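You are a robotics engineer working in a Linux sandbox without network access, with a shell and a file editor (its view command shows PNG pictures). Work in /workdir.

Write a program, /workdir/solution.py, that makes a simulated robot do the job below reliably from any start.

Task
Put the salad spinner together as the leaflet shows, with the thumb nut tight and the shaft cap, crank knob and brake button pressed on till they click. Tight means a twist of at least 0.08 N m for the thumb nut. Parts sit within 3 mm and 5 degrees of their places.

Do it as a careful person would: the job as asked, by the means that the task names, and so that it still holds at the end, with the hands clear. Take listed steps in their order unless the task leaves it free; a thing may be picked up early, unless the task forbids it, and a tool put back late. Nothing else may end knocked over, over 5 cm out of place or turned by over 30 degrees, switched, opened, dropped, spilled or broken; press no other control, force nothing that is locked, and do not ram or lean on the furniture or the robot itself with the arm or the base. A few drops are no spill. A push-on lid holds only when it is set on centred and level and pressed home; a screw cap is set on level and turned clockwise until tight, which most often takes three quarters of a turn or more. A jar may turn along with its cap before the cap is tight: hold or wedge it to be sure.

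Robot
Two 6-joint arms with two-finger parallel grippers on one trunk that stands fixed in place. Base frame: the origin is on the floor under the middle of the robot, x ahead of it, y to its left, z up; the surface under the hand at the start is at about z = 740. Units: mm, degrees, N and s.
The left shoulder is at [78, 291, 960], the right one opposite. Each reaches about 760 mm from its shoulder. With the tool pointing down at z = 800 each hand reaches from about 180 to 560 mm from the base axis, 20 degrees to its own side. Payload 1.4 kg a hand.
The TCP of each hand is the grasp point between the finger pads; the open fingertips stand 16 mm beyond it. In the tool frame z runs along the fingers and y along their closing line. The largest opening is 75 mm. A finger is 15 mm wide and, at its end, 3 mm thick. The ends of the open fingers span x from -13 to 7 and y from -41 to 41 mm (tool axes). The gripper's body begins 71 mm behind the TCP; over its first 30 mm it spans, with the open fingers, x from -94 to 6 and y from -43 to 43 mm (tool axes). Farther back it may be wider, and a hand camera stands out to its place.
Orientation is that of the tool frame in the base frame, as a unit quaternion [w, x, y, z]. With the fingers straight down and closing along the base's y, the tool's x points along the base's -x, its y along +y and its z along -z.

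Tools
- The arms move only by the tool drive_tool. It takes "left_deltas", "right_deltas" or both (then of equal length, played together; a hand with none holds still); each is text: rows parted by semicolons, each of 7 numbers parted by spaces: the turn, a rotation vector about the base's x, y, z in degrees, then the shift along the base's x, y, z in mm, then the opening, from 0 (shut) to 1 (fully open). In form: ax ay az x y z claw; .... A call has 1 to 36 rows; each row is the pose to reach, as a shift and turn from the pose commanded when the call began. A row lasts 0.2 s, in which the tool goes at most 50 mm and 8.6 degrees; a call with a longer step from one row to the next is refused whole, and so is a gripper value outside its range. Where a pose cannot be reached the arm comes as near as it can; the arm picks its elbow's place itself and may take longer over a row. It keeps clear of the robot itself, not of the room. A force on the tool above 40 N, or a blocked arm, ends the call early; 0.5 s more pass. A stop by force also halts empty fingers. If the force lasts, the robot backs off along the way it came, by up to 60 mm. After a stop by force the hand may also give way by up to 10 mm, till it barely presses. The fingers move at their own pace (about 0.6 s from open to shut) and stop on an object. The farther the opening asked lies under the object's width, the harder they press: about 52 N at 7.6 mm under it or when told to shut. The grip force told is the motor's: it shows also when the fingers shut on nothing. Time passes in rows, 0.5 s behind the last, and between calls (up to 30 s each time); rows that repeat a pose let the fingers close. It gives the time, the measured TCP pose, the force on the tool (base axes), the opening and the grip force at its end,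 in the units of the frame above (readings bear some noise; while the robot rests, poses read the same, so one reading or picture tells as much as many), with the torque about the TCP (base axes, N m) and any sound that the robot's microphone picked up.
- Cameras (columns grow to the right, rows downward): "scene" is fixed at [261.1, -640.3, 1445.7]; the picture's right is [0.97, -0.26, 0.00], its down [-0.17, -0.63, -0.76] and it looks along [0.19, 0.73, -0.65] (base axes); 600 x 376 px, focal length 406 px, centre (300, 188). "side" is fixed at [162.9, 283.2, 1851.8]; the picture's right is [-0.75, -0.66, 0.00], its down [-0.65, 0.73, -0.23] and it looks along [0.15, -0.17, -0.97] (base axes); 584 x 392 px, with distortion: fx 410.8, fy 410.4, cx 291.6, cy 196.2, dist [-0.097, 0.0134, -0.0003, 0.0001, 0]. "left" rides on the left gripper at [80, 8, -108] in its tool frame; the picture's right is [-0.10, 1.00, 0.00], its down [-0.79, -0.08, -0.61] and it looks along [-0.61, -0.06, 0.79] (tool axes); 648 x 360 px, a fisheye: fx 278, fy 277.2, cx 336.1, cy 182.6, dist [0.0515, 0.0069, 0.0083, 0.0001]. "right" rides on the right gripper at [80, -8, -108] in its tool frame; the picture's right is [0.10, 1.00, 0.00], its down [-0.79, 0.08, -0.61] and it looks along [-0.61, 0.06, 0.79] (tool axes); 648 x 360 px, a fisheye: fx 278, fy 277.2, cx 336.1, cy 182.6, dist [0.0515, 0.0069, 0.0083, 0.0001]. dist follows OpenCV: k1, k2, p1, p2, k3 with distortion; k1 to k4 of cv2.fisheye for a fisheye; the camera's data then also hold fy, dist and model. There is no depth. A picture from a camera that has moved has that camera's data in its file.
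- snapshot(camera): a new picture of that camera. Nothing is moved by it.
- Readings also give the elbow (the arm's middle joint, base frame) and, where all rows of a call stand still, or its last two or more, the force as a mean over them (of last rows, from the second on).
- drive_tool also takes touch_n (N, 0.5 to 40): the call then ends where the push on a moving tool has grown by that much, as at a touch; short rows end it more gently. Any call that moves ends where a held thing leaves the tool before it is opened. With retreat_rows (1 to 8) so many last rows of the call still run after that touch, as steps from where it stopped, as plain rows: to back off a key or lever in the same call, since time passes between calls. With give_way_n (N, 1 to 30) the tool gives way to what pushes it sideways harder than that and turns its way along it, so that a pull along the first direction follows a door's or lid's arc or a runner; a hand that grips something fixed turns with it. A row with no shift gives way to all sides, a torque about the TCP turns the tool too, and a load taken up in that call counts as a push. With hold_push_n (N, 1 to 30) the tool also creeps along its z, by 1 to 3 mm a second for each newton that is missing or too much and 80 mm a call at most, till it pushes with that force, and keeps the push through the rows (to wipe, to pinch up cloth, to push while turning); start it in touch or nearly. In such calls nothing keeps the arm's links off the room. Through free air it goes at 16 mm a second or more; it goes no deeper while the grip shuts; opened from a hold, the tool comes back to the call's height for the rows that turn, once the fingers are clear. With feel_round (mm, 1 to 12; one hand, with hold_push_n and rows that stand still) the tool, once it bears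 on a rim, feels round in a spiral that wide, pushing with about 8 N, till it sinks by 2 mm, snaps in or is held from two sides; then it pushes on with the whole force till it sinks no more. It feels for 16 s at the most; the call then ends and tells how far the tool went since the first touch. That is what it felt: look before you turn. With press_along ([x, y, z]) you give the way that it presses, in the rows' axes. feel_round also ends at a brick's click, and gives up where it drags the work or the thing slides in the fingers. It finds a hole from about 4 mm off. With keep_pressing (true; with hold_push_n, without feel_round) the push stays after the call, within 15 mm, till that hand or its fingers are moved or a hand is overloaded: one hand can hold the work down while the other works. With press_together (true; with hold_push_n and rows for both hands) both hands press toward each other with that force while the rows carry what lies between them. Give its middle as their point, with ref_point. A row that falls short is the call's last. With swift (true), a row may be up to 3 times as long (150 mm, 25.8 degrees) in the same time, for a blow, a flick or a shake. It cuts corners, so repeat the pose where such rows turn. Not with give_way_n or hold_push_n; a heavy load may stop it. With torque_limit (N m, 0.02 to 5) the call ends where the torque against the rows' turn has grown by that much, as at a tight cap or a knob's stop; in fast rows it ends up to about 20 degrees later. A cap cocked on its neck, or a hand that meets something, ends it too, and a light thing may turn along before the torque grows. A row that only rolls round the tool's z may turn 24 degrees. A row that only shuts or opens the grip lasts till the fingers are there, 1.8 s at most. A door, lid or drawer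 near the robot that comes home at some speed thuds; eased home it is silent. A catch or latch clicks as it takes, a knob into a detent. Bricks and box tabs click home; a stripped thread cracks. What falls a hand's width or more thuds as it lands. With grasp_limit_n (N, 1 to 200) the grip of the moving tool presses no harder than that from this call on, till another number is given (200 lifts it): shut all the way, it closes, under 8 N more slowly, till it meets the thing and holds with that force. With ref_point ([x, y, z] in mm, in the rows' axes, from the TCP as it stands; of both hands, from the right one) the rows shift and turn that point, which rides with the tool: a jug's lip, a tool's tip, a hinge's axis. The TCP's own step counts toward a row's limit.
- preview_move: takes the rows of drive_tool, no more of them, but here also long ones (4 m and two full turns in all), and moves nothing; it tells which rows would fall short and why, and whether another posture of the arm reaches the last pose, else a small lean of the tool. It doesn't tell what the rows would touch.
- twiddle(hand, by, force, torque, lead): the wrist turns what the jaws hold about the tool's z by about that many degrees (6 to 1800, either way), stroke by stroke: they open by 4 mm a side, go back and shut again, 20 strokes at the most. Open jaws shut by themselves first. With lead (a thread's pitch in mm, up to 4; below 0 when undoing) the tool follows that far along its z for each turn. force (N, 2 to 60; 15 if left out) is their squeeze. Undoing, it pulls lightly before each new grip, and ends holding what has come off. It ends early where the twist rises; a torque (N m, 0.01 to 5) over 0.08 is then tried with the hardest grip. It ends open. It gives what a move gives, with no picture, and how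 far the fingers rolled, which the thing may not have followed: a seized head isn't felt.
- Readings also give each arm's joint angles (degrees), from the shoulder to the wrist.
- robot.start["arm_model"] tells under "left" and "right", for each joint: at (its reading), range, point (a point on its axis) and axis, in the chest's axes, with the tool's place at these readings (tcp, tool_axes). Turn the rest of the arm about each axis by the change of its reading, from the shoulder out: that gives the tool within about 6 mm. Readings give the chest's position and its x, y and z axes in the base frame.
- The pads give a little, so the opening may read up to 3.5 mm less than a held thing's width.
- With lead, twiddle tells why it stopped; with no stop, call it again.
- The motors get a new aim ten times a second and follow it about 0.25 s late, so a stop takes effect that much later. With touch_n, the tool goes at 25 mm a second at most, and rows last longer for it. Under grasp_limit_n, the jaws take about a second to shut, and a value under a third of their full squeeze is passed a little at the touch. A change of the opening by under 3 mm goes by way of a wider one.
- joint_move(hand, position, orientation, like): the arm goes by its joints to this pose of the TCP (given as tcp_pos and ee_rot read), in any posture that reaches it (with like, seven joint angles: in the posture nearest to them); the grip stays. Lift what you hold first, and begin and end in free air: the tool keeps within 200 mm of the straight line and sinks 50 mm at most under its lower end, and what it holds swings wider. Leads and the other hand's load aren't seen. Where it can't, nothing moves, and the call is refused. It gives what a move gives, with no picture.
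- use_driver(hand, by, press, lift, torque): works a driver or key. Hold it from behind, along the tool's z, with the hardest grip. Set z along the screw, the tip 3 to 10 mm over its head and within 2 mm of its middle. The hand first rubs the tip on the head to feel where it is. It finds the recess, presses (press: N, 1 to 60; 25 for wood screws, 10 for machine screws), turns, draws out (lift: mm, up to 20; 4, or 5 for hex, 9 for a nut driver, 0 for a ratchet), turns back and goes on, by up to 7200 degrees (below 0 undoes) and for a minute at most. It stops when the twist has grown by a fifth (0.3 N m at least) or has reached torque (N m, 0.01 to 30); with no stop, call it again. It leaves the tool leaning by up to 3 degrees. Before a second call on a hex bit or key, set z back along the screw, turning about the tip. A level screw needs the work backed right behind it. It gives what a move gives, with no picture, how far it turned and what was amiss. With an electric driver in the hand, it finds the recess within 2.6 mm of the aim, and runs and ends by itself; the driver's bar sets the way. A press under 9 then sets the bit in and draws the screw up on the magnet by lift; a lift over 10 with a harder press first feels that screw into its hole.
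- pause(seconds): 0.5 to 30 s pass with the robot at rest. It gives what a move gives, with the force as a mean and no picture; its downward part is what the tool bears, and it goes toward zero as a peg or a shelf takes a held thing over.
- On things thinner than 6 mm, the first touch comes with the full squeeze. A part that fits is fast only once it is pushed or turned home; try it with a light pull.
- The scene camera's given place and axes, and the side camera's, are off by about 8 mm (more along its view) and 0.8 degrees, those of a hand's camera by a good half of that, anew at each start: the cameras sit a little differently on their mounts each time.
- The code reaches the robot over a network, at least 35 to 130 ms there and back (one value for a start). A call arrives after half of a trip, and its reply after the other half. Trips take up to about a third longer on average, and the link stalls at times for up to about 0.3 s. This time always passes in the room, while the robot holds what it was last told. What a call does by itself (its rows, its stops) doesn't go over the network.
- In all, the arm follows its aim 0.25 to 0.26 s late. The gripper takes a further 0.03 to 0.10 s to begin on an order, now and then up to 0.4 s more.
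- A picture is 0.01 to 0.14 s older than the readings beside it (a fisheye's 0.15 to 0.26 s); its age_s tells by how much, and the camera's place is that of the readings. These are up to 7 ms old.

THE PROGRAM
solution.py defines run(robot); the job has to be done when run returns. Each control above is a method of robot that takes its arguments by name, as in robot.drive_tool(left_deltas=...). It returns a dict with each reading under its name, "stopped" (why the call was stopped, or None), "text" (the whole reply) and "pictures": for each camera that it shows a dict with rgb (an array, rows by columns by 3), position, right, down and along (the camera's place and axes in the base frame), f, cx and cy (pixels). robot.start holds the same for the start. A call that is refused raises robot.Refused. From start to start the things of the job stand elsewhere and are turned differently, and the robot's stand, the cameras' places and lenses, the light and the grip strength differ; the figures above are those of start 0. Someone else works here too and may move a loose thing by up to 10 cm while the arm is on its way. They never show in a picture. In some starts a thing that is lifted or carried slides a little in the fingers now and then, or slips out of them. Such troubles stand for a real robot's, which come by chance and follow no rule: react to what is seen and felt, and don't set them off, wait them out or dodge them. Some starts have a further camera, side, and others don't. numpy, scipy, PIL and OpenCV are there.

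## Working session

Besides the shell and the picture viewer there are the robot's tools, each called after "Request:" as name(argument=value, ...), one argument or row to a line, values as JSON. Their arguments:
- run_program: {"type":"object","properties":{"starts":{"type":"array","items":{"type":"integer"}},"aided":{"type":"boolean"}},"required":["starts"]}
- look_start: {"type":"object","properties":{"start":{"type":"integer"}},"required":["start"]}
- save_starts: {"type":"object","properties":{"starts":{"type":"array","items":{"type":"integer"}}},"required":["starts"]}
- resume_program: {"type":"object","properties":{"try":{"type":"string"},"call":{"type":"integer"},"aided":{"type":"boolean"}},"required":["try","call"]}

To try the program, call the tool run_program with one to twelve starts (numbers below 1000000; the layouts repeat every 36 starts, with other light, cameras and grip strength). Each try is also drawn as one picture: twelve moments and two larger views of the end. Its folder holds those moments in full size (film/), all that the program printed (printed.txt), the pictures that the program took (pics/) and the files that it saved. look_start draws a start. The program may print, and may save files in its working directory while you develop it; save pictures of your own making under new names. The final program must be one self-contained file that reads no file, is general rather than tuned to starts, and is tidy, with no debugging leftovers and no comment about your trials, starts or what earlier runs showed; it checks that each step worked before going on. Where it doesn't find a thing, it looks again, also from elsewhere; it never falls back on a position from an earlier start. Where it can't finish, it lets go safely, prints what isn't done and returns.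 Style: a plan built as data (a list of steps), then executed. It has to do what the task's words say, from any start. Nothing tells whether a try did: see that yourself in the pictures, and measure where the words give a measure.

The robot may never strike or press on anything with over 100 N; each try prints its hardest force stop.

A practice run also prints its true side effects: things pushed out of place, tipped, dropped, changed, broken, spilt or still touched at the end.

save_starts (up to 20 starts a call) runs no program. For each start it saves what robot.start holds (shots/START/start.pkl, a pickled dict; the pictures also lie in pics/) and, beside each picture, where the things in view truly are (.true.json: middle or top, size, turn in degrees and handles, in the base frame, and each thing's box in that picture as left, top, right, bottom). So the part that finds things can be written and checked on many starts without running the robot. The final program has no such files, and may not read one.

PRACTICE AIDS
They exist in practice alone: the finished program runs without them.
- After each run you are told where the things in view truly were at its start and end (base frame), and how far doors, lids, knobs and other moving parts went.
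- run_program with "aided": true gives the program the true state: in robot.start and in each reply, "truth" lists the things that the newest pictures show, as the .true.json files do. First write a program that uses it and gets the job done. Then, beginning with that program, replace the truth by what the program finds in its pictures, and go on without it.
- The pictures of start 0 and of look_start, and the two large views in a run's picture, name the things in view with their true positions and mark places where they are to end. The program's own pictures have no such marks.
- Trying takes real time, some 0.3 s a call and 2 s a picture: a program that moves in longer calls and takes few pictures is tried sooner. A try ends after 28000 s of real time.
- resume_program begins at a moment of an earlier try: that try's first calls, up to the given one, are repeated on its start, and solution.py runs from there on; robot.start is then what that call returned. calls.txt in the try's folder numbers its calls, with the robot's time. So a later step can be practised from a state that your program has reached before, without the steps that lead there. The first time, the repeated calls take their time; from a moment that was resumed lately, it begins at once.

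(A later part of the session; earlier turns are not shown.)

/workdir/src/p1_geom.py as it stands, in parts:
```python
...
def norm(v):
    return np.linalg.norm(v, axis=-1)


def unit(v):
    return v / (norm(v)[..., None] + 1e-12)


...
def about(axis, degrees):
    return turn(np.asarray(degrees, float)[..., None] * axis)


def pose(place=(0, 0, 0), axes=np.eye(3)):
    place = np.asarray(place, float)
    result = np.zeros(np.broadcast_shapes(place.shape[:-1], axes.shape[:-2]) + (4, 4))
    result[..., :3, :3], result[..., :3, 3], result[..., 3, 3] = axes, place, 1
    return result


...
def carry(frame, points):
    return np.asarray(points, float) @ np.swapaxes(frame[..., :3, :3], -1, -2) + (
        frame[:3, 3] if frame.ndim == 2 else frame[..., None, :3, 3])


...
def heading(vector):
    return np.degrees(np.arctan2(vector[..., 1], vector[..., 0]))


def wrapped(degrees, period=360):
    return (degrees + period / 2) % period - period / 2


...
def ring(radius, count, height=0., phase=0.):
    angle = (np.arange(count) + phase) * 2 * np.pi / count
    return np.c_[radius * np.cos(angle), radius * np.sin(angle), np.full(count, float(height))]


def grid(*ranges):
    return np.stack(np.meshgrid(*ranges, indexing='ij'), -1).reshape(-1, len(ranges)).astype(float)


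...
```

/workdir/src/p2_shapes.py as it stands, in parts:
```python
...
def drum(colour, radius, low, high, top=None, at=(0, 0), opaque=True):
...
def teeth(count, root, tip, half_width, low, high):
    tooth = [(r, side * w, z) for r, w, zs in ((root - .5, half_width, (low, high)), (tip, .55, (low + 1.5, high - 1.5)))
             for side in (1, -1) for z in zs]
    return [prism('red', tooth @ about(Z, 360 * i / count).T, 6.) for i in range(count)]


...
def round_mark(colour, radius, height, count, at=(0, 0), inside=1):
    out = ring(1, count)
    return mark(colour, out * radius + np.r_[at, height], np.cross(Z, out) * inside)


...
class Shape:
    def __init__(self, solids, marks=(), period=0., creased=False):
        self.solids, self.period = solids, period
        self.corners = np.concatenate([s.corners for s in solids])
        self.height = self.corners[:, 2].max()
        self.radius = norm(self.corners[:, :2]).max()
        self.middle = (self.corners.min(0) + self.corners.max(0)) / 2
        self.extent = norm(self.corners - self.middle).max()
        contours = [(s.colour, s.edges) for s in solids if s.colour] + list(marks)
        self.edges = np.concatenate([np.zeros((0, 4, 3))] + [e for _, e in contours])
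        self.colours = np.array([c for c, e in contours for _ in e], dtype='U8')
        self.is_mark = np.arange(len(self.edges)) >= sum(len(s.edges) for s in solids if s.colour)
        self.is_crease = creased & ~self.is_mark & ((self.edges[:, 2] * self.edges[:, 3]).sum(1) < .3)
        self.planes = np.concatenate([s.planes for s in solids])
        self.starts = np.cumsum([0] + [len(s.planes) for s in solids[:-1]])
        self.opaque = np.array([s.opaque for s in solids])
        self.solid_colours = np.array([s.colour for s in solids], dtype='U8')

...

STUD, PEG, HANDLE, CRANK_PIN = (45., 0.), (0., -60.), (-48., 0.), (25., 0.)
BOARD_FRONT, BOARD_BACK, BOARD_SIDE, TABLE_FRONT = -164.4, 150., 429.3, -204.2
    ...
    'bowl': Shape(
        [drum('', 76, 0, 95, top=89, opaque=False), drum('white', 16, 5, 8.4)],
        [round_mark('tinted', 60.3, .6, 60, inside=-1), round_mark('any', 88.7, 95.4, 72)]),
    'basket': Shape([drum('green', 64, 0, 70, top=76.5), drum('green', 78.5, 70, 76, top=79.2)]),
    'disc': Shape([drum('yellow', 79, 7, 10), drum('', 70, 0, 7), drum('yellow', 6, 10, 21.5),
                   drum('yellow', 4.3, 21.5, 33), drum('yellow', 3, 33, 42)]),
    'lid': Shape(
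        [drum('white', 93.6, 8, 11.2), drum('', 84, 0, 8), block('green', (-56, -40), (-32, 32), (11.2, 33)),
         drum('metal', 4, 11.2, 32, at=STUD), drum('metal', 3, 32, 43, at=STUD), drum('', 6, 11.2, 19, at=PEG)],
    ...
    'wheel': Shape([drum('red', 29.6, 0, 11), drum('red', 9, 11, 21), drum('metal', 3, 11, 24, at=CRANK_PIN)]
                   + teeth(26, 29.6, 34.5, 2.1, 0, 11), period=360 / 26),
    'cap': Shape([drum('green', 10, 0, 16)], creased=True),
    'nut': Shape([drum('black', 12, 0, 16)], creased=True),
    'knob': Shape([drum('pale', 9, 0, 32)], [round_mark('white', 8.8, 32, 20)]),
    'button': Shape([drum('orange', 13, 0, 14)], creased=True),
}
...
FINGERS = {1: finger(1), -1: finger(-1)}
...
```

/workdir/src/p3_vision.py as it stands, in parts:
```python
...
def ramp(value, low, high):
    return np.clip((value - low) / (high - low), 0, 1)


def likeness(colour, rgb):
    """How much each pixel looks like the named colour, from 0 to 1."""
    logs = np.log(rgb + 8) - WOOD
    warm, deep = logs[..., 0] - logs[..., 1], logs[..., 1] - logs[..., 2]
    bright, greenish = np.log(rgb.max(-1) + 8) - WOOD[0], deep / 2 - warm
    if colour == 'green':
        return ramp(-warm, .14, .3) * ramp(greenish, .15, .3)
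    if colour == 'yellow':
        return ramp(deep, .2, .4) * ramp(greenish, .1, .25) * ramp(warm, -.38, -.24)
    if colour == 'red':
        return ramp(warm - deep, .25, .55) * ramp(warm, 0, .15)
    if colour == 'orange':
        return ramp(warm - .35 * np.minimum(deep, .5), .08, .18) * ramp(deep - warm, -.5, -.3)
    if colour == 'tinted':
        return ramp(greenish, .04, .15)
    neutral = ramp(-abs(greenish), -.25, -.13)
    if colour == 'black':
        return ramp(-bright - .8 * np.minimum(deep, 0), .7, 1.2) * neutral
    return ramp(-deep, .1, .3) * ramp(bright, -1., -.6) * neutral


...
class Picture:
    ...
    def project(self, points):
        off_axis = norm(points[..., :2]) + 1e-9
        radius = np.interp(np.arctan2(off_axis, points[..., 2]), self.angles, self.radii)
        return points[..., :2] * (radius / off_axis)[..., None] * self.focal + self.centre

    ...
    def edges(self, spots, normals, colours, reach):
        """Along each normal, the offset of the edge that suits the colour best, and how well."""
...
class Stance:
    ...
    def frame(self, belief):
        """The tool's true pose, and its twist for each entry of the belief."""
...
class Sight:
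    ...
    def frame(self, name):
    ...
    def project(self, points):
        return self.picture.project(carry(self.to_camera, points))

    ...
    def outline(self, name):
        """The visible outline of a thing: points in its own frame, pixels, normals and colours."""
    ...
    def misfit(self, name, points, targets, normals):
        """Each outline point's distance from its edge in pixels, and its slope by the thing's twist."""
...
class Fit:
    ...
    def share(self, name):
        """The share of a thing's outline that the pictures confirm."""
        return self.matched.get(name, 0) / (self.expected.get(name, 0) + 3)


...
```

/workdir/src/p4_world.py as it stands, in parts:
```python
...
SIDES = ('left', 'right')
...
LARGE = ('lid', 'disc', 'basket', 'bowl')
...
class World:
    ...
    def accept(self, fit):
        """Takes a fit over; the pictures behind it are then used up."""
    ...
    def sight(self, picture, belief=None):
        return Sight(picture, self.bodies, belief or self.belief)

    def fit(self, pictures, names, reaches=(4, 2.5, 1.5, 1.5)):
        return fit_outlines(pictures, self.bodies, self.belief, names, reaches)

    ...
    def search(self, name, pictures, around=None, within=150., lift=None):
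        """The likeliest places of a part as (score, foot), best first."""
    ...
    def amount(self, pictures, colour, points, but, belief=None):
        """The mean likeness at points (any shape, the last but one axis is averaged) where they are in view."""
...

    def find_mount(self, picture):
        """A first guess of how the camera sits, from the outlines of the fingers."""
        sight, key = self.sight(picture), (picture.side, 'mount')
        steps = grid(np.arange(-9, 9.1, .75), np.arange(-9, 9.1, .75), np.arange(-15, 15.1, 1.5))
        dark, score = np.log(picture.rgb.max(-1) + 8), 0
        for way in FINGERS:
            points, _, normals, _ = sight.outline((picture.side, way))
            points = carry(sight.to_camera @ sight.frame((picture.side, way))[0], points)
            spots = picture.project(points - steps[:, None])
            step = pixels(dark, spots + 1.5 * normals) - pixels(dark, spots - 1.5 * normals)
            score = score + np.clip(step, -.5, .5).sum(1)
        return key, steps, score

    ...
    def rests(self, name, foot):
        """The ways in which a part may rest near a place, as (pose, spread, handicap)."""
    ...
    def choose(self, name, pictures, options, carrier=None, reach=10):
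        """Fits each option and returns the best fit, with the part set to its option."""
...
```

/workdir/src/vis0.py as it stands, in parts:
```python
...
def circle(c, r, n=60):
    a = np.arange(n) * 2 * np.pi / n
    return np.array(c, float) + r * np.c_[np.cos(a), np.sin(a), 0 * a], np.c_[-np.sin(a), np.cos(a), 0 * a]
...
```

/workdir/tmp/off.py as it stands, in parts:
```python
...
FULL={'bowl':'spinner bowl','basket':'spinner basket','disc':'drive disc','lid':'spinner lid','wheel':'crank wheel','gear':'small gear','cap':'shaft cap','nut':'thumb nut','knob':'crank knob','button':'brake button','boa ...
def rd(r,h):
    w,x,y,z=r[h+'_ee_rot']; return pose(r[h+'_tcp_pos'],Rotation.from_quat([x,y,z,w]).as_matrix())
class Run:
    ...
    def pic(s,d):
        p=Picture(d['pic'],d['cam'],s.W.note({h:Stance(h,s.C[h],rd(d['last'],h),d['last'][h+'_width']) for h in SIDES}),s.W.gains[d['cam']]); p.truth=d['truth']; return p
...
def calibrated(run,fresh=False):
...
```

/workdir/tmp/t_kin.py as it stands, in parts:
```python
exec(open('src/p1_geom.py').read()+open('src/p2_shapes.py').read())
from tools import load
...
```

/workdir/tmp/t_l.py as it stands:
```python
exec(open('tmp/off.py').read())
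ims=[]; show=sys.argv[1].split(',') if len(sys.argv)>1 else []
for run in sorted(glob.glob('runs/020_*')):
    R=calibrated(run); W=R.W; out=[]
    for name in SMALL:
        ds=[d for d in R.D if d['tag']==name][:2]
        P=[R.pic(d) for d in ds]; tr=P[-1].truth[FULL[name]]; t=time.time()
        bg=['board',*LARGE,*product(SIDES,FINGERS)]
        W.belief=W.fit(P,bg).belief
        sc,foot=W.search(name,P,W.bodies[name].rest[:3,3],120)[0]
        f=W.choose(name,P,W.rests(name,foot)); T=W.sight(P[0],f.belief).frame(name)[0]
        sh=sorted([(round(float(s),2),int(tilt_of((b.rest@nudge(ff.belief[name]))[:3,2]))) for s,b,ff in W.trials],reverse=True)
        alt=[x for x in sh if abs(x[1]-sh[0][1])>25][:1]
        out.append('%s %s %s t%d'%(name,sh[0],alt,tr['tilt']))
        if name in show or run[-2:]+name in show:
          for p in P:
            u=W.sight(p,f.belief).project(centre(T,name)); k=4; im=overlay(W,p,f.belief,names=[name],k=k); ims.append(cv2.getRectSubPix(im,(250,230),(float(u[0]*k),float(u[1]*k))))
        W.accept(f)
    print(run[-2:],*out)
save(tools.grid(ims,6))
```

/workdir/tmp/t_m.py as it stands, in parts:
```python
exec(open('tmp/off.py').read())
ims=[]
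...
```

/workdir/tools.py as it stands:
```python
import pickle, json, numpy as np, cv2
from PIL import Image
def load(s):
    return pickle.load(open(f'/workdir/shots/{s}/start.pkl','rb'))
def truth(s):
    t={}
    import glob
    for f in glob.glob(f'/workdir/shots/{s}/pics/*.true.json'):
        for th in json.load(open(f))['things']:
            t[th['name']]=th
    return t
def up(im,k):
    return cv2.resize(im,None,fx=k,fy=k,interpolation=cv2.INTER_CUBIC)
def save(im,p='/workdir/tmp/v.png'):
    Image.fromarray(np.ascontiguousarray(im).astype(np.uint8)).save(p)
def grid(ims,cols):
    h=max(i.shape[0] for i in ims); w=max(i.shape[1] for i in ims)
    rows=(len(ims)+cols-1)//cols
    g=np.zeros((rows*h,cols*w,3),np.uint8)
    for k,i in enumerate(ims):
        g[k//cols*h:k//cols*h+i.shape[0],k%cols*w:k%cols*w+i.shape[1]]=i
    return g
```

View /workdir/tmp/v.png

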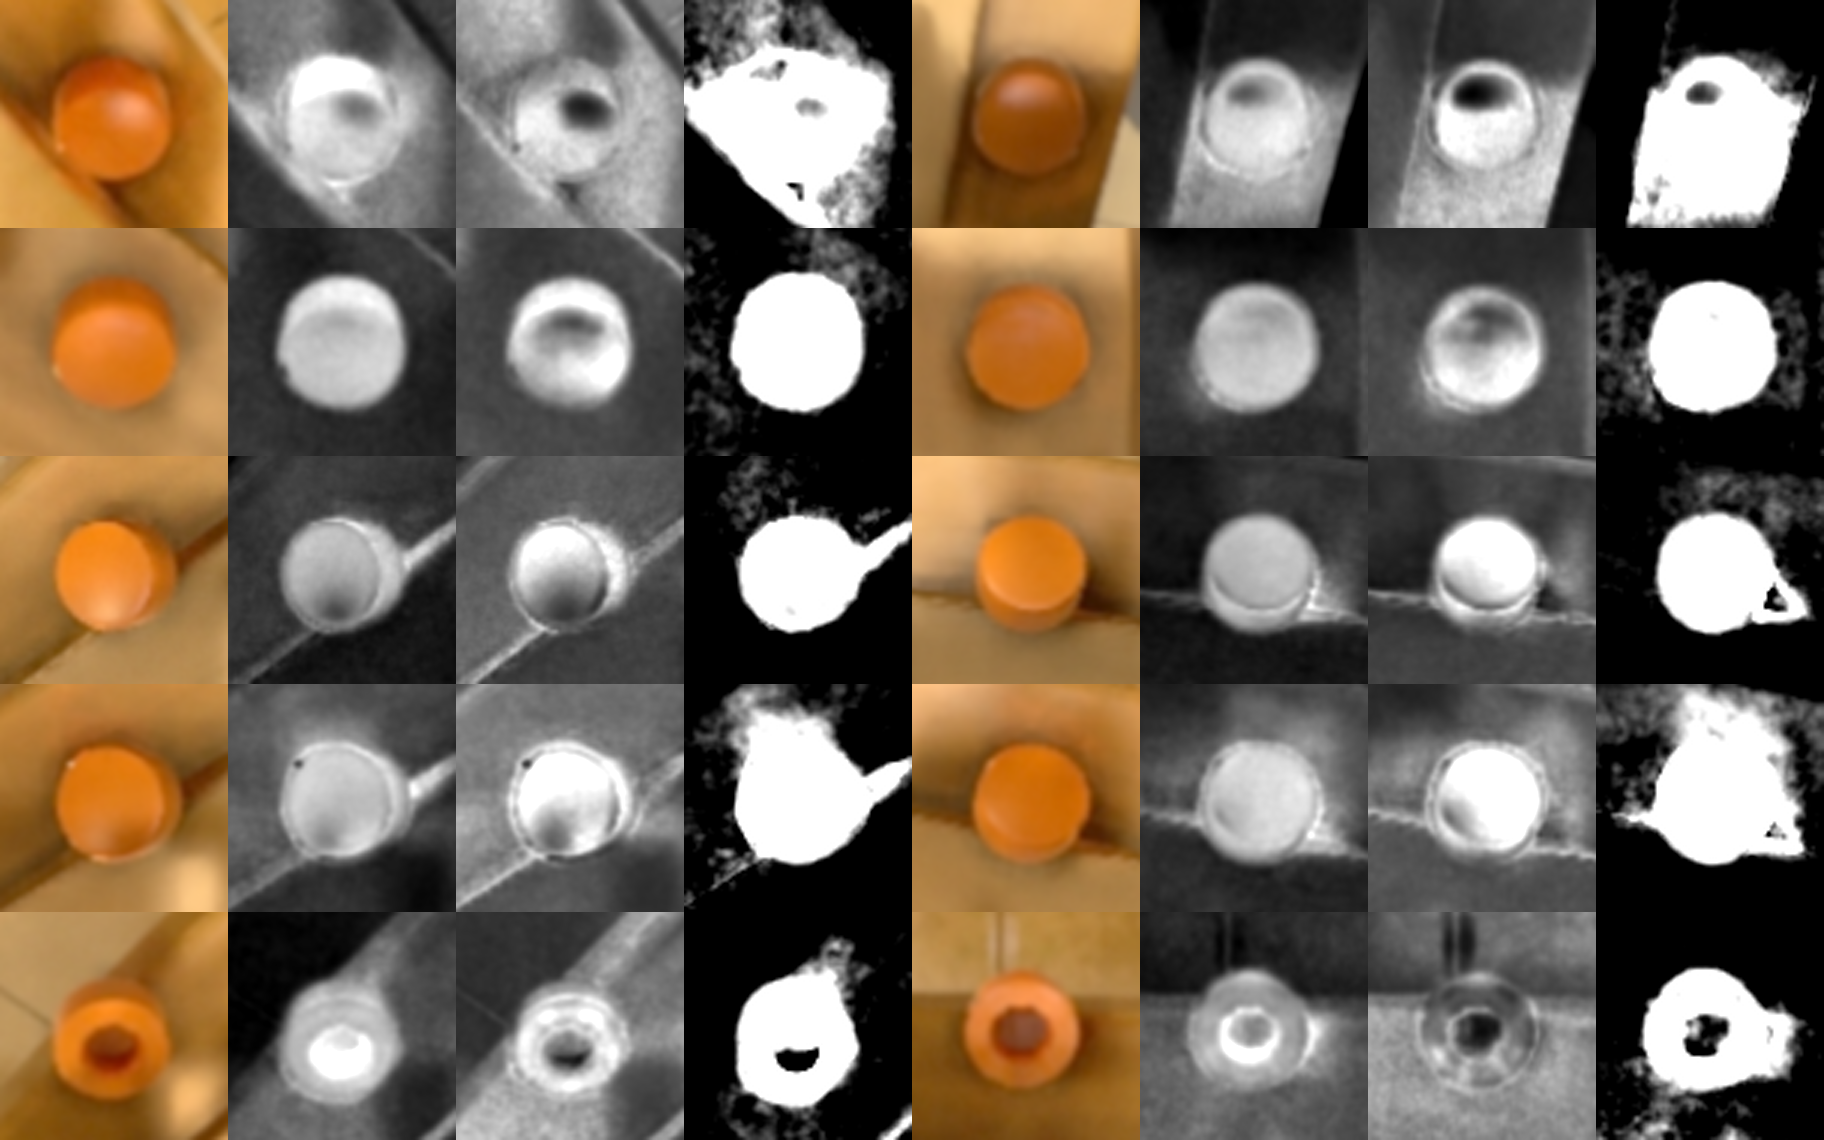

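```bash
cd /workdir && python3 - <<'E'
p='src/p3_vision.py'; s=open(p).read()
s=s.replace("ramp(warm - .35 * np.minimum(deep, .5), .08, .18)","ramp(warm - .25 * np.minimum(deep, .6) + .15 * bright, .08, .28)")
open(p,'w').write(s)
p='src/p2_shapes.py'; s=open(p).read()
s=s.replace("drum('orange', 13, 0, 14)]","drum('orange', 13, 0, 12), drum('orange', 13, 12, 14, top=5)]")
s=s.replace("((self.edges[:, 2] * self.edges[:, 3]).sum(1) < .3)","(abs((self.edges[:, 2] * self.edges[:, 3]).sum(1)) < .3)")
open(p,'w').write(s)
E
cat > tmp/t_dim.py <<'E'
exec(open('tmp/off.py').read())
from collections import defaultdict
A=defaultdict(list)
def collect(W,belief,P,names):
    for p in P:
        S=W.sight(p,belief)
        for n in names:
            if isinstance(n,tuple) and n[0]!=p.side: continue
            pts,uv,nm,c=S.outline(n)
            if len(pts)<4: continue
            T=S.frame(n)[0]
            if norm(T[:3,3]-S.eye)>330: continue
            off,w=p.edges(uv,nm,c,2.5); miss,sl=S.misfit(n,pts,uv+off[:,None]*nm,nm); g=sl[:,:3]@T[:3,:3]
            for q,m,gg,ww,cc in zip(pts,miss,g,w,c):
                if ww<.15: continue
                ctr=np.r_[STUD,0] if n=='lid' and cc=='metal' else np.r_[CRANK_PIN,0] if cc=='metal' else np.zeros(3)
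                out=unit((q-ctr)*[1,1,0]); r=norm((q-ctr)[:2])
                if n=='lid' and cc=='green': A[n,'handle','x%d'%round(q[0]) if abs(q[1])<31.9 else 'y%d'%round(q[1]),round(q[2]) if round(q[2]) in(11,33) else -1].append((gg[0] if abs(q[1])<31.9 else gg[1],gg[2],-m))
                elif isinstance(n,tuple): pass
                elif n in TOOTHED and cc=='red' and r>9.7: A[n,'teeth',round(r/2)*2,6*round(q[2]/6)].append((gg@out,gg[2],-m))
                else: A[n,str(cc),round(r,1),round(q[2],1)].append((gg@out,gg[2],-m))
for run in sorted(glob.glob('runs/020_*')):
    R=calibrated(run); W=R.W
    for name in SMALL+('lid','disc','basket'):
        ds=[d for d in R.D if d['tag']==name][:2]
        if not ds: continue
        P=[R.pic(d) for d in ds]; tr=P[-1].truth[FULL[name]]
        bg=['board',*LARGE,*product(SIDES,FINGERS)]
        f=W.fit(P,bg); W.belief=f.belief; collect(W,f.belief,P,[n for n in LARGE if f.share(n)>.4])
        if name in SMALL:
            sc,foot=W.search(name,P,W.bodies[name].rest[:3,3],120)[0]
            f=W.choose(name,P,W.rests(name,foot))
            if f.share(name)>.5 and tr['tilt']<100: collect(W,f.belief,P,[name])
        W.accept(f)
for k in sorted(A,key=str):
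    a=np.array(A[k])
    if len(a)<60: continue
    w=np.ones(len(a))
    for i in range(5):
        x=np.linalg.solve(a[:,:2].T@(a[:,:2]*w[:,None])+np.eye(2)*3,a[:,:2].T@(a[:,2]*w)); e=a[:,2]-a[:,:2]@x; w=1/(1+(e/.7)**2)
    print(*k,len(a),'dr,dz',x.round(2),'mad %.2f'%np.median(abs(e)))
E
rm tmp/w??.pkl; python3 tmp/t_dim.py
```

```text
basket green 64.0 0.0 437 dr,dz [-1.46 -0.48] mad 0.47
basket green 78.5 70.0 85 dr,dz [-0.45 -0.1 ] mad 0.56
basket green 79.2 76.0 755 dr,dz [ 0.33 -0.55] mad 0.50
bowl any 88.7 95.4 872 dr,dz [0.07 0.2 ] mad 0.42
bowl tinted 60.3 0.6 1495 dr,dz [-0.2  -0.11] mad 0.13
bowl white 16.0 5.0 462 dr,dz [-0.69  2.4 ] mad 0.17
bowl white 16.0 8.4 484 dr,dz [-0.05  0.1 ] mad 0.10
button crease 13.0 12.0 185 dr,dz [-0.18  0.38] mad 0.73
button orange 13.0 0.0 187 dr,dz [-0.45  0.04] mad 0.40
button orange 13.0 12.0 367 dr,dz [-0.21 -0.01] mad 0.22
cap crease 10.0 16.0 152 dr,dz [-0.28 -0.24] mad 0.42
cap green 10.0 0.0 172 dr,dz [-0.33  0.56] mad 0.31
cap green 10.0 16.0 208 dr,dz [-0.2  -0.04] mad 0.14
disc yellow 79.0 10.0 862 dr,dz [-0.05 -0.28] mad 0.25
disc yellow 79.0 7.0 224 dr,dz [-0.27  0.15] mad 0.38
gear red 9.6 0.0 63 dr,dz [-0.1  -0.16] mad 0.42
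gear red 9.6 12.0 73 dr,dz [-0.1   0.23] mad 0.15
gear teeth 12 0 90 dr,dz [-0.61  0.1 ] mad 0.39
gear teeth 12 12 109 dr,dz [-0.34 -0.05] mad 0.27
gear teeth 14 6 172 dr,dz [-0.07 -0.  ] mad 0.24
knob pale 9.0 0.0 131 dr,dz [-0.64  0.79] mad 0.50
knob pale 9.0 32.0 160 dr,dz [-0.42  0.26] mad 0.20
knob white 8.8 32.0 274 dr,dz [-0.3   0.44] mad 0.36
lid any 6.2 11.2 299 dr,dz [-0.17  0.01] mad 1.01
lid handle x-40 11 220 dr,dz [ 0.56 -0.62] mad 0.91
lid handle x-40 33 192 dr,dz [0.08 0.02] mad 0.22
lid handle x-56 11 181 dr,dz [ 0.92 -0.43] mad 0.35
lid handle x-56 33 231 dr,dz [ 0.91 -0.09] mad 0.78
lid handle y-32 -1 120 dr,dz [ 1.69 -0.  ] mad 0.85
lid handle y-32 11 100 dr,dz [-0.94  0.14] mad 0.62
lid handle y32 -1 119 dr,dz [-0.29 -0.  ] mad 1.14
lid handle y32 33 89 dr,dz [0.56 0.6 ] mad 0.81
lid metal 3.0 43.0 117 dr,dz [-0.68 -0.47] mad 0.71
lid metal 4.0 11.2 140 dr,dz [-0.34  0.81] mad 0.61
lid metal 4.0 32.0 70 dr,dz [-0.14  0.21] mad 0.62
lid white 93.6 11.2 1361 dr,dz [-0.13 -0.1 ] mad 0.32
lid white 93.6 8.0 690 dr,dz [-0.09  0.27] mad 0.76
nut black 12.0 0.0 187 dr,dz [-0.46  0.16] mad 0.37
nut black 12.0 16.0 204 dr,dz [-0.15 -0.15] mad 0.21
nut crease 12.0 0.0 65 dr,dz [0.05 0.08] mad 0.34
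nut crease 12.0 16.0 99 dr,dz [-0.13  0.48] mad 0.59
wheel metal 3.0 24.0 67 dr,dz [-0.07 -0.4 ] mad 1.21
wheel teeth 30 0 102 dr,dz [-0.25  0.2 ] mad 0.51
wheel teeth 30 12 268 dr,dz [ 0.07 -0.1 ] mad 0.23
wheel teeth 32 0 182 dr,dz [-0.88  1.18] mad 0.49
wheel teeth 32 12 344 dr,dz [ 0.1  -0.76] mad 0.29
wheel teeth 34 6 259 dr,dz [ 0.03 -0.  ] mad 0.28
```

```bash
cd /workdir && python3 - <<'E'
p='src/p2_shapes.py'; s=open(p).read()
for a,b in (("drum('green', 64, 0, 70, top=76.5), drum('green', 78.5, 70, 76, top=79.2)","drum('green', 62.5, 0, 70, top=76.5), drum('green', 78.2, 70, 75.6, top=79.4)"),
 ("drum('white', 16, 5, 8.4)","drum('white', 15.8, 7.2, 8.4)"),("(-56, -40), (-32, 32), (11.2, 33)","(-55.3, -39.8), (-32, 32), (11, 33)"),
 ("drum('yellow', 79, 7, 10)","drum('yellow', 78.9, 7, 9.8)"),("drum('white', 93.6, 8, 11.2)","drum('white', 93.5, 8.2, 11.1)"),
 ("drum('green', 10, 0, 16)","drum('green', 9.75, .3, 16)"),("drum('black', 12, 0, 16)","drum('black', 11.75, 0, 16)"),
 ("drum('pale', 9, 0, 32)], [round_mark('white', 8.8, 32, 20)]","drum('pale', 8.5, .4, 32)], [round_mark('white', 8.5, 32, 20)]"),
 ("drum('orange', 13, 0, 12), drum('orange', 13, 12, 14, top=5)","drum('orange', 12.75, 0, 12.1), drum('orange', 12.75, 12.1, 14, top=5)"),
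 ("teeth(26, 29.6, 34.5, 2.1, 0, 11)","teeth(26, 29.6, 34.5, 2.1, .5, 10.5)"),("(-48., 0.)","(-47.5, 0.)")):
    assert a in s,a
    s=s.replace(a,b)
open(p,'w').write(s)
p='src/p4_world.py'; s=open(p).read()
s=s.replace('''    def find_mount(''','''    def find_pin(self, pictures, frame):
        """The wheel's pose with the turn that its metal pin shows."""
        options = frame @ pose(axes=about(Z, np.arange(52) * 360 / 52))
        top, stem = (carry(options, np.concatenate([ring(1.5, 5, z) for z in heights]) + [*CRANK_PIN, 0])
                     for heights in ((24,), (14, 17, 20)))
        return options[(self.amount(pictures, 'white', top, ['wheel'])
                        - self.amount(pictures, 'red', stem, ['wheel'])).argmax()]

    def find_mount(''')
open(p,'w').write(s)
E
rm tmp/w??.pkl; python3 tmp/t_l.py button; cat > tmp/t_p.py <<'E'
exec(open('tmp/off.py').read())
ims=[]
for run in sorted(glob.glob('runs/020_*')):
    R=calibrated(run); W=R.W; name='wheel'
    P=[R.pic(d) for d in [d for d in R.D if d['tag']==name][:2]]; tr=P[-1].truth[FULL[name]]
    W.belief=W.fit(P,['board',*LARGE,*product(SIDES,FINGERS)]).belief
    sc,foot=W.search(name,P,W.bodies[name].rest[:3,3],120)[0]
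    f=W.choose(name,P,W.rests(name,foot)); W.belief=f.belief; T=W.sight(P[0]).frame(name)[0]
    print(run[-2:],[round(float(wrapped(heading(W.find_pin(q,T)[:3,0])-tr['yaw'])),1) for q in (P,P[:1],P[1:])], round(float(wrapped(heading(W.find_pin(P,T)[:3,0])-heading(T[:3,0]),360/26)),1))
E
python3 tmp/t_p.py
```

```text
38 wheel (0.69, 0) [] t0 gear (0.8, 0) [(0.46, 94)] t0 cap (0.84, 0) [(0.46, 90)] t0 nut (0.67, 89) [(0.49, 0)] t88 knob (0.67, 0) [(0.25, 90)] t0 button (0.65, 6) [(0.53, 44)] t0
39 wheel (0.7, 20) [] t21 gear (0.61, 88) [(0.32, 56)] t90 cap (0.75, 0) [(0.44, 92)] t0 nut (0.76, 0) [(0.48, 100)] t0 knob (0.72, 0) [(0.28, 89)] t0 button (0.76, 0) [(0.47, 47)] t0
40 wheel (0.68, 0) [] t0 gear (0.64, 50) [(0.51, 93)] t49 cap (0.85, 0) [(0.41, 85)] t0 nut (0.87, 0) [(0.44, 96)] t0 knob (0.74, 0) [(0.28, 90)] t0 button (0.79, 0) [(0.43, 88)] t0
46 wheel (0.77, 0) [] t0 gear (0.77, 0) [(0.5, 49)] t0 cap (0.82, 0) [(0.41, 92)] t0 nut (0.83, 0) [(0.41, 98)] t0 knob (0.71, 0) [(0.28, 92)] t0 button (0.73, 30) [(0.58, 0)] t36
47 wheel (0.76, 0) [] t0 gear (0.82, 0) [(0.48, 95)] t0 cap (0.72, 86) [(0.56, 0)] t90 nut (0.85, 0) [(0.38, 96)] t0 knob (0.78, 0) [(0.19, 90)] t0 button (0.8, 0) [(0.46, 97)] t0
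56 wheel (0.77, 13) [] t13 gear (0.49, 0) [(0.38, 89)] t0 cap (0.8, 0) [(0.5, 31)] t0 nut (0.81, 0) [(0.36, 84)] t180 knob (0.44, 0) [(0.35, 92)] t0 button (0.8, 0) [(0.42, 92)] t0
64 wheel (0.75, 0) [] t0 gear (0.72, 0) [(0.43, 92)] t0 cap (0.85, 0) [(0.44, 93)] t0 nut (0.76, 89) [(0.42, 46)] t88 knob (0.73, 0) [(0.31, 92)] t0 button (0.76, 0) [(0.48, 88)] t180
68 wheel (0.37, 0) [] t0 gear (0.82, 0) [(0.39, 94)] t0 cap (0.86, 0) [(0.42, 88)] t0 nut (0.65, 90) [(0.38, 13)] t88 knob (0.69, 0) [(0.36, 88)] t0 button (0.71, 39) [(0.57, 0)] t37
38 [-0.4, -14.2, -0.4] -6.9
39 [-0.3, -0.3, -7.5] 5.6
40 [0.3, -41.2, 0.3] 6.9
46 [0.1, 0.1, 0.1] 6.9
47 [-0.3, -0.3, -0.3] -6.9
56 [-0.7, -7.8, -0.7] 6.4
64 [0.1, 7.0, 0.1] -6.9
68 [-13.3, -179.5, -13.3] 0.0
```

```bash
cd /workdir && python3 - <<'E'
p='src/p2_shapes.py'; s=open(p).read()
s=s.replace("about(Z, 360 * i / count).T","about(Z, 360 * (i + .5) / count).T")
open(p,'w').write(s)
p='src/p4_world.py'; s=open(p).read()
s=s.replace("np.arange(52) * 360 / 52","np.arange(26) * 360 / 26")
open(p,'w').write(s)
E
rm tmp/w??.pkl; ls runs/*/s*other*.pkl | head -20; cat > tmp/t_g.py <<'E'
exec(open('tmp/off.py').read())
st=tools.load(0); ims=[]
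BOX=[((-94,7),(-45,45),(-150,-68)),((-60,8),(-62,62),(-80,-64)),((62,100),(-24,24),(-135,-100))]
def draw(im,proj,T):
    for xs,ys,zs in BOX:
        c=np.array(list(product(xs,ys,zs)),float)
        for a,b in combinations(range(8),2):
            if (c[a]!=c[b]).sum()==1:
                uv=proj(carry(T,np.linspace(c[a],c[b],10))); cv2.polylines(im,[uv.astype(np.int32)],False,(0,255,255),1)
for s,cam,h in ((0,'scene','right'),(5,'scene','right'),(0,'side','left'),(7,'scene','right')):
    st=tools.load(s); p=st['pictures'][cam]; T=rd(st,h); A=np.array([p['right'],p['down'],p['along']])
    k=5
    def pr(X):
        c=(X-p['position'])@A.T; return c[:,:2]/c[:,2:]*p['f']+[p['cx'],p['cy']]
    u=pr(carry(T,[[0,0,-90]]))[0]; im=(255*(up(p['rgb'],k)/255)**.5).astype(np.uint8); draw(im,lambda X:pr(X)*k,T)
    ims.append(cv2.getRectSubPix(im,(800,700),tuple(map(float,u*k))))
save(tools.grid(ims,2))
E
python3 tmp/t_g.py
```

```text
runs/009_start0/s004_left_other.pkl
```

View /workdir/tmp/v.png

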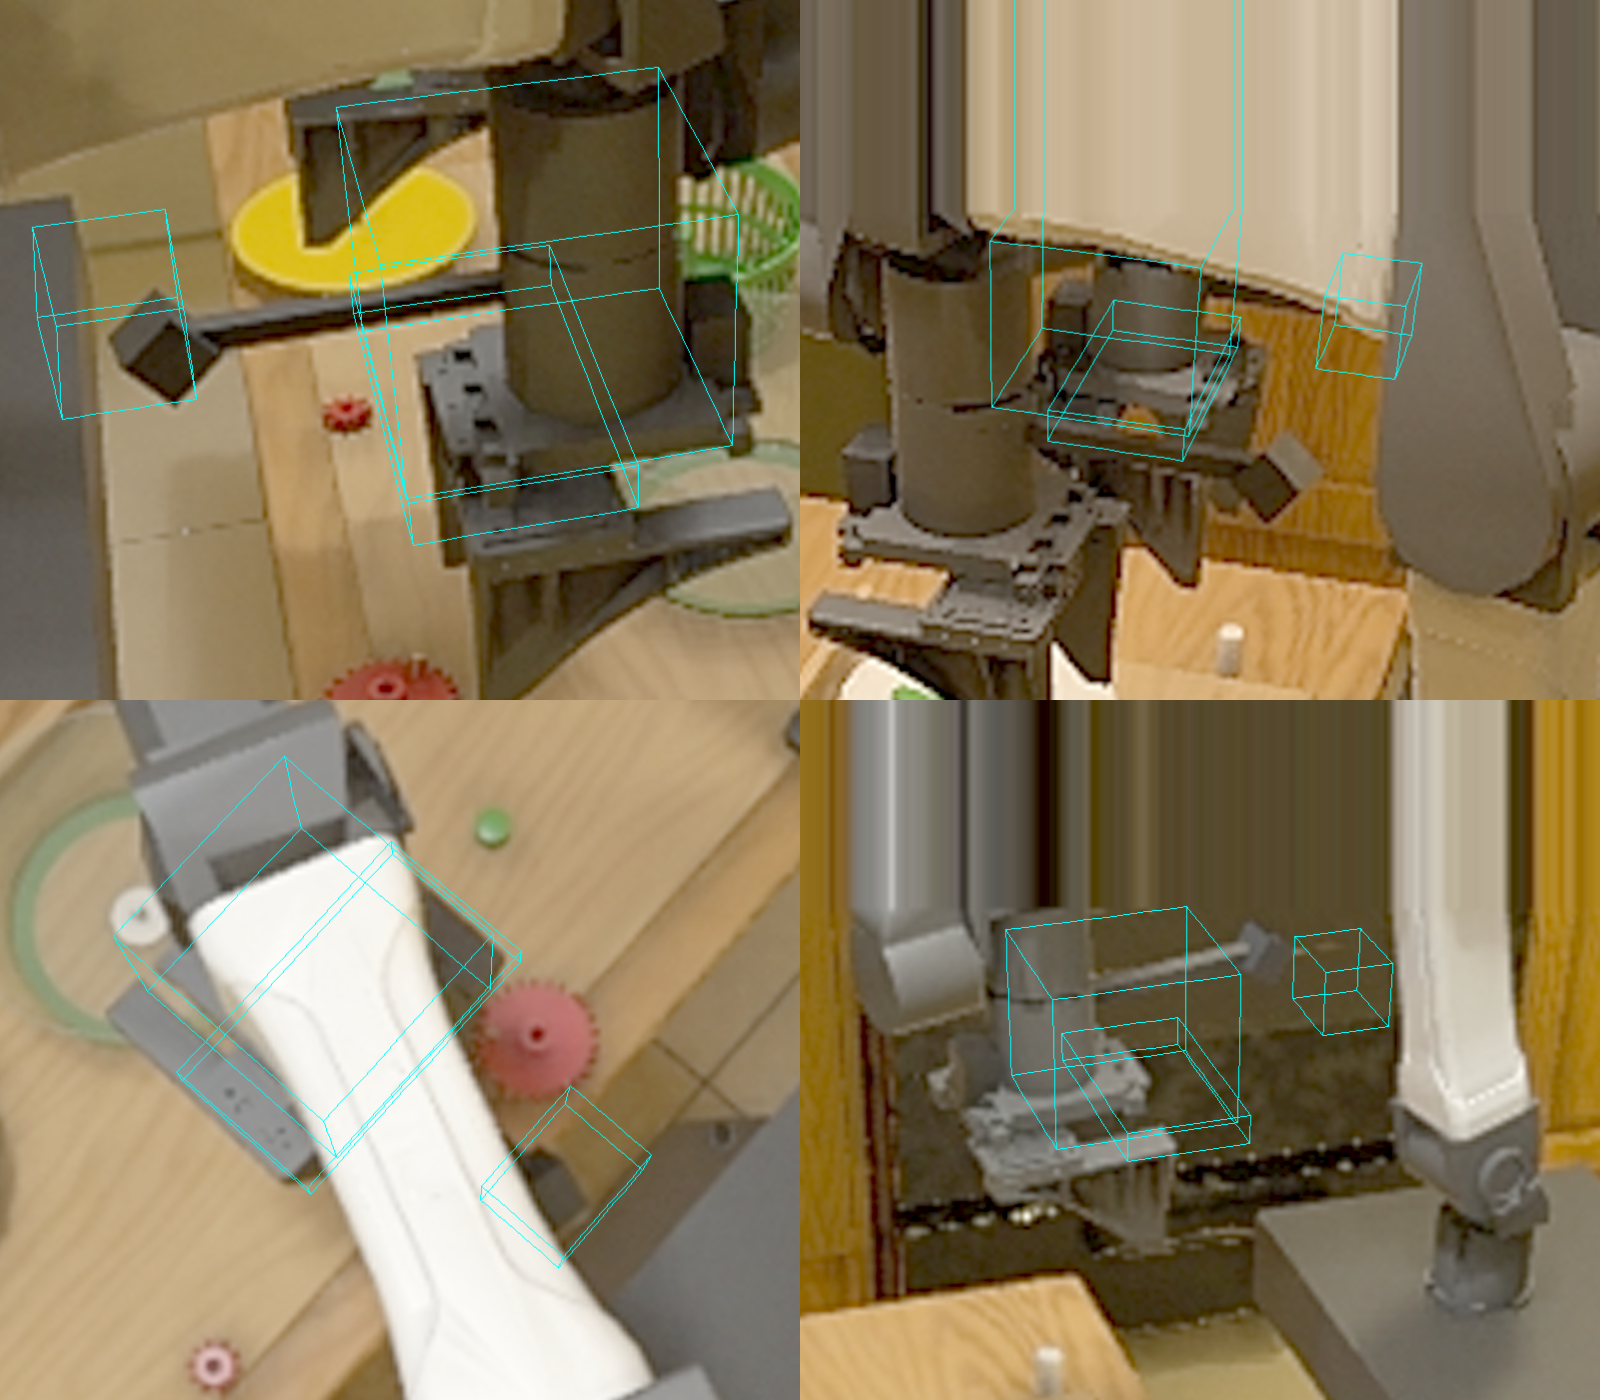

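```bash
cd /workdir && cat > tmp/t_r.py <<'E'
import pickle,glob,re
seen=set()
for f in sorted(glob.glob('runs/*/log.pkl')):
    for name,kw,r in pickle.load(open(f,'rb')):
        ex=[l for l in r['text'].split('\n') if not l.startswith(('time','left_','right_','chest','left joints','right joints'))]
        k=re.sub(r'[-\d.]+','#',str((ex,r.get('stopped'),r.get('heard'))))
        if k not in seen:
            seen.add(k); print(f[5:8],name,{a:b for a,b in kw.items() if 'deltas' not in a},ex,'|',r.get('stopped'),'|',repr(r.get('heard')),[x for x in r if not x.startswith(('left','right'))])
E
python3 tmp/t_r.py | cut -c1-420; cat > tmp/t_peg.py <<'E'
exec(open('tmp/off.py').read())
ims=[]
for run in sorted(glob.glob('runs/020_*')):
    R=calibrated(run); W=R.W
    for d in [d for d in R.D if d['tag']=='lid']:
        p=R.pic(d); f=W.fit([p],['board',*LARGE,*product(SIDES,FINGERS)]); S=W.sight(p,f.belief); T=S.frame('lid')[0]
        u=S.project(carry(T,[*PEG,15])); k=7; im=up(p.rgb,k).clip(0,255).astype(np.uint8)
        for z in (11.1,19):
            for a,b in S.project(carry(T,ring(6,16,z)+[*PEG,0])): cv2.circle(im,(int((a+.5)*k),int((b+.5)*k)),2,(255,0,0) if z>15 else (0,0,255),-1)
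        ims.append(cv2.getRectSubPix(im,(330,330),tuple(map(float,u*k))))
save(tools.grid(ims,4))
E
python3 tmp/t_peg.py
```

```text
004 drive_tool {} ['left hand out of reach, approached as far as the arm can: row 7 (row 7: joint 4 at its end (1 is at the shoulder); short by 12.0 mm and 1.0 degrees)'] | None | None ['stopped', 'text', 'time', 'chest position', 'chest axes', 'truth']
004 snapshot {'camera': 'left'} ['taken'] | None | None ['stopped', 'text', 'taken', 'truth']
004 drive_tool {} [] | None | None ['stopped', 'text', 'time', 'chest position', 'chest axes', 'truth']
004 drive_tool {} ['left hand out of reach, approached as far as the arm can: row 1 (row 1: the arm would meet the other arm; short by 35.0 mm and 0.0 degrees)'] | None | None ['stopped', 'text', 'time', 'chest position', 'chest axes', 'truth']
004 drive_tool {} ['right hand out of reach, approached as far as the arm can: row 6 (row 6: joint 4 at its end (1 is at the shoulder); short by 16.0 mm and 2.0 degrees)'] | None | None ['stopped', 'text', 'time', 'chest position', 'chest axes', 'truth']
004 drive_tool {} ["right hand out of reach, approached as far as the arm can: row 3 (row 3: the arm can't take that pose from this posture; short by 18.0 mm and 0.0 degrees)"] | None | None ['stopped', 'text', 'time', 'chest position', 'chest axes', 'truth']
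008 drive_tool {'touch_n': 6} ["stopped in row 8 (left hand): the force on the tool changed by as much as was asked; the commanded pose now lies on the row's line, as far along as the tool got"] | stopped in row 8 (left hand): the force on the tool changed by as much as was asked; the commanded pose now lies on the row's line, as far along as the tool got | None ['stopped', 'text', 'time', 'chest position', 'chest ax
009 drive_tool {'touch_n': 6} ["stopped in row 12 (right hand): the force on the tool changed by as much as was asked; the commanded pose now lies on the row's line, as far along as the tool got"] | stopped in row 12 (right hand): the force on the tool changed by as much as was asked; the commanded pose now lies on the row's line, as far along as the tool got | None ['stopped', 'text', 'time', 'chest position', 'ches
011 drive_tool {'hold_push_n': 15, 'press_along': [0, 0, -1]} ['heard: snap'] | None | 'snap' ['stopped', 'text', 'time', 'chest position', 'chest axes', 'heard', 'truth']
012 drive_tool {'hold_push_n': 3, 'press_along': [0, 0, -1], 'ref_point': [np.float64(3.287214836260447), np.float64(1.563953399417919), np.float64(-9.31387504665584)], 'torque_limit': 0.12} ['stopped in row 3 (left hand): the torque grew by the amount asked; the commanded pose is now the measured one'] | stopped in row 3 (left hand): the torque grew by the amount asked; the commanded pose is now the measured one | N
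017 drive_tool {'hold_push_n': 8, 'feel_round': 4, 'press_along': [0, 0, -1]} ['the left tool went since the first touch: [0.6, 0.2, -2.3]'] | None | None ['stopped', 'text', 'time', 'the left tool went since the first touch', 'chest position', 'chest axes', 'truth']
020 drive_tool {} ["right hand out of reach, approached as far as the arm can: row 12 (row 12: the arm would meet the robot's body; short by 3.0 mm and 9.0 degrees)"] | None | None ['stopped', 'text', 'time', 'chest position', 'chest axes', 'truth']
020 drive_tool {} ["left hand out of reach, approached as far as the arm can: row 3 (row 3: the arm can't take that pose from this posture; short by 28.0 mm and 0.0 degrees)"] | None | None ['stopped', 'text', 'time', 'chest position', 'chest axes', 'truth']
```

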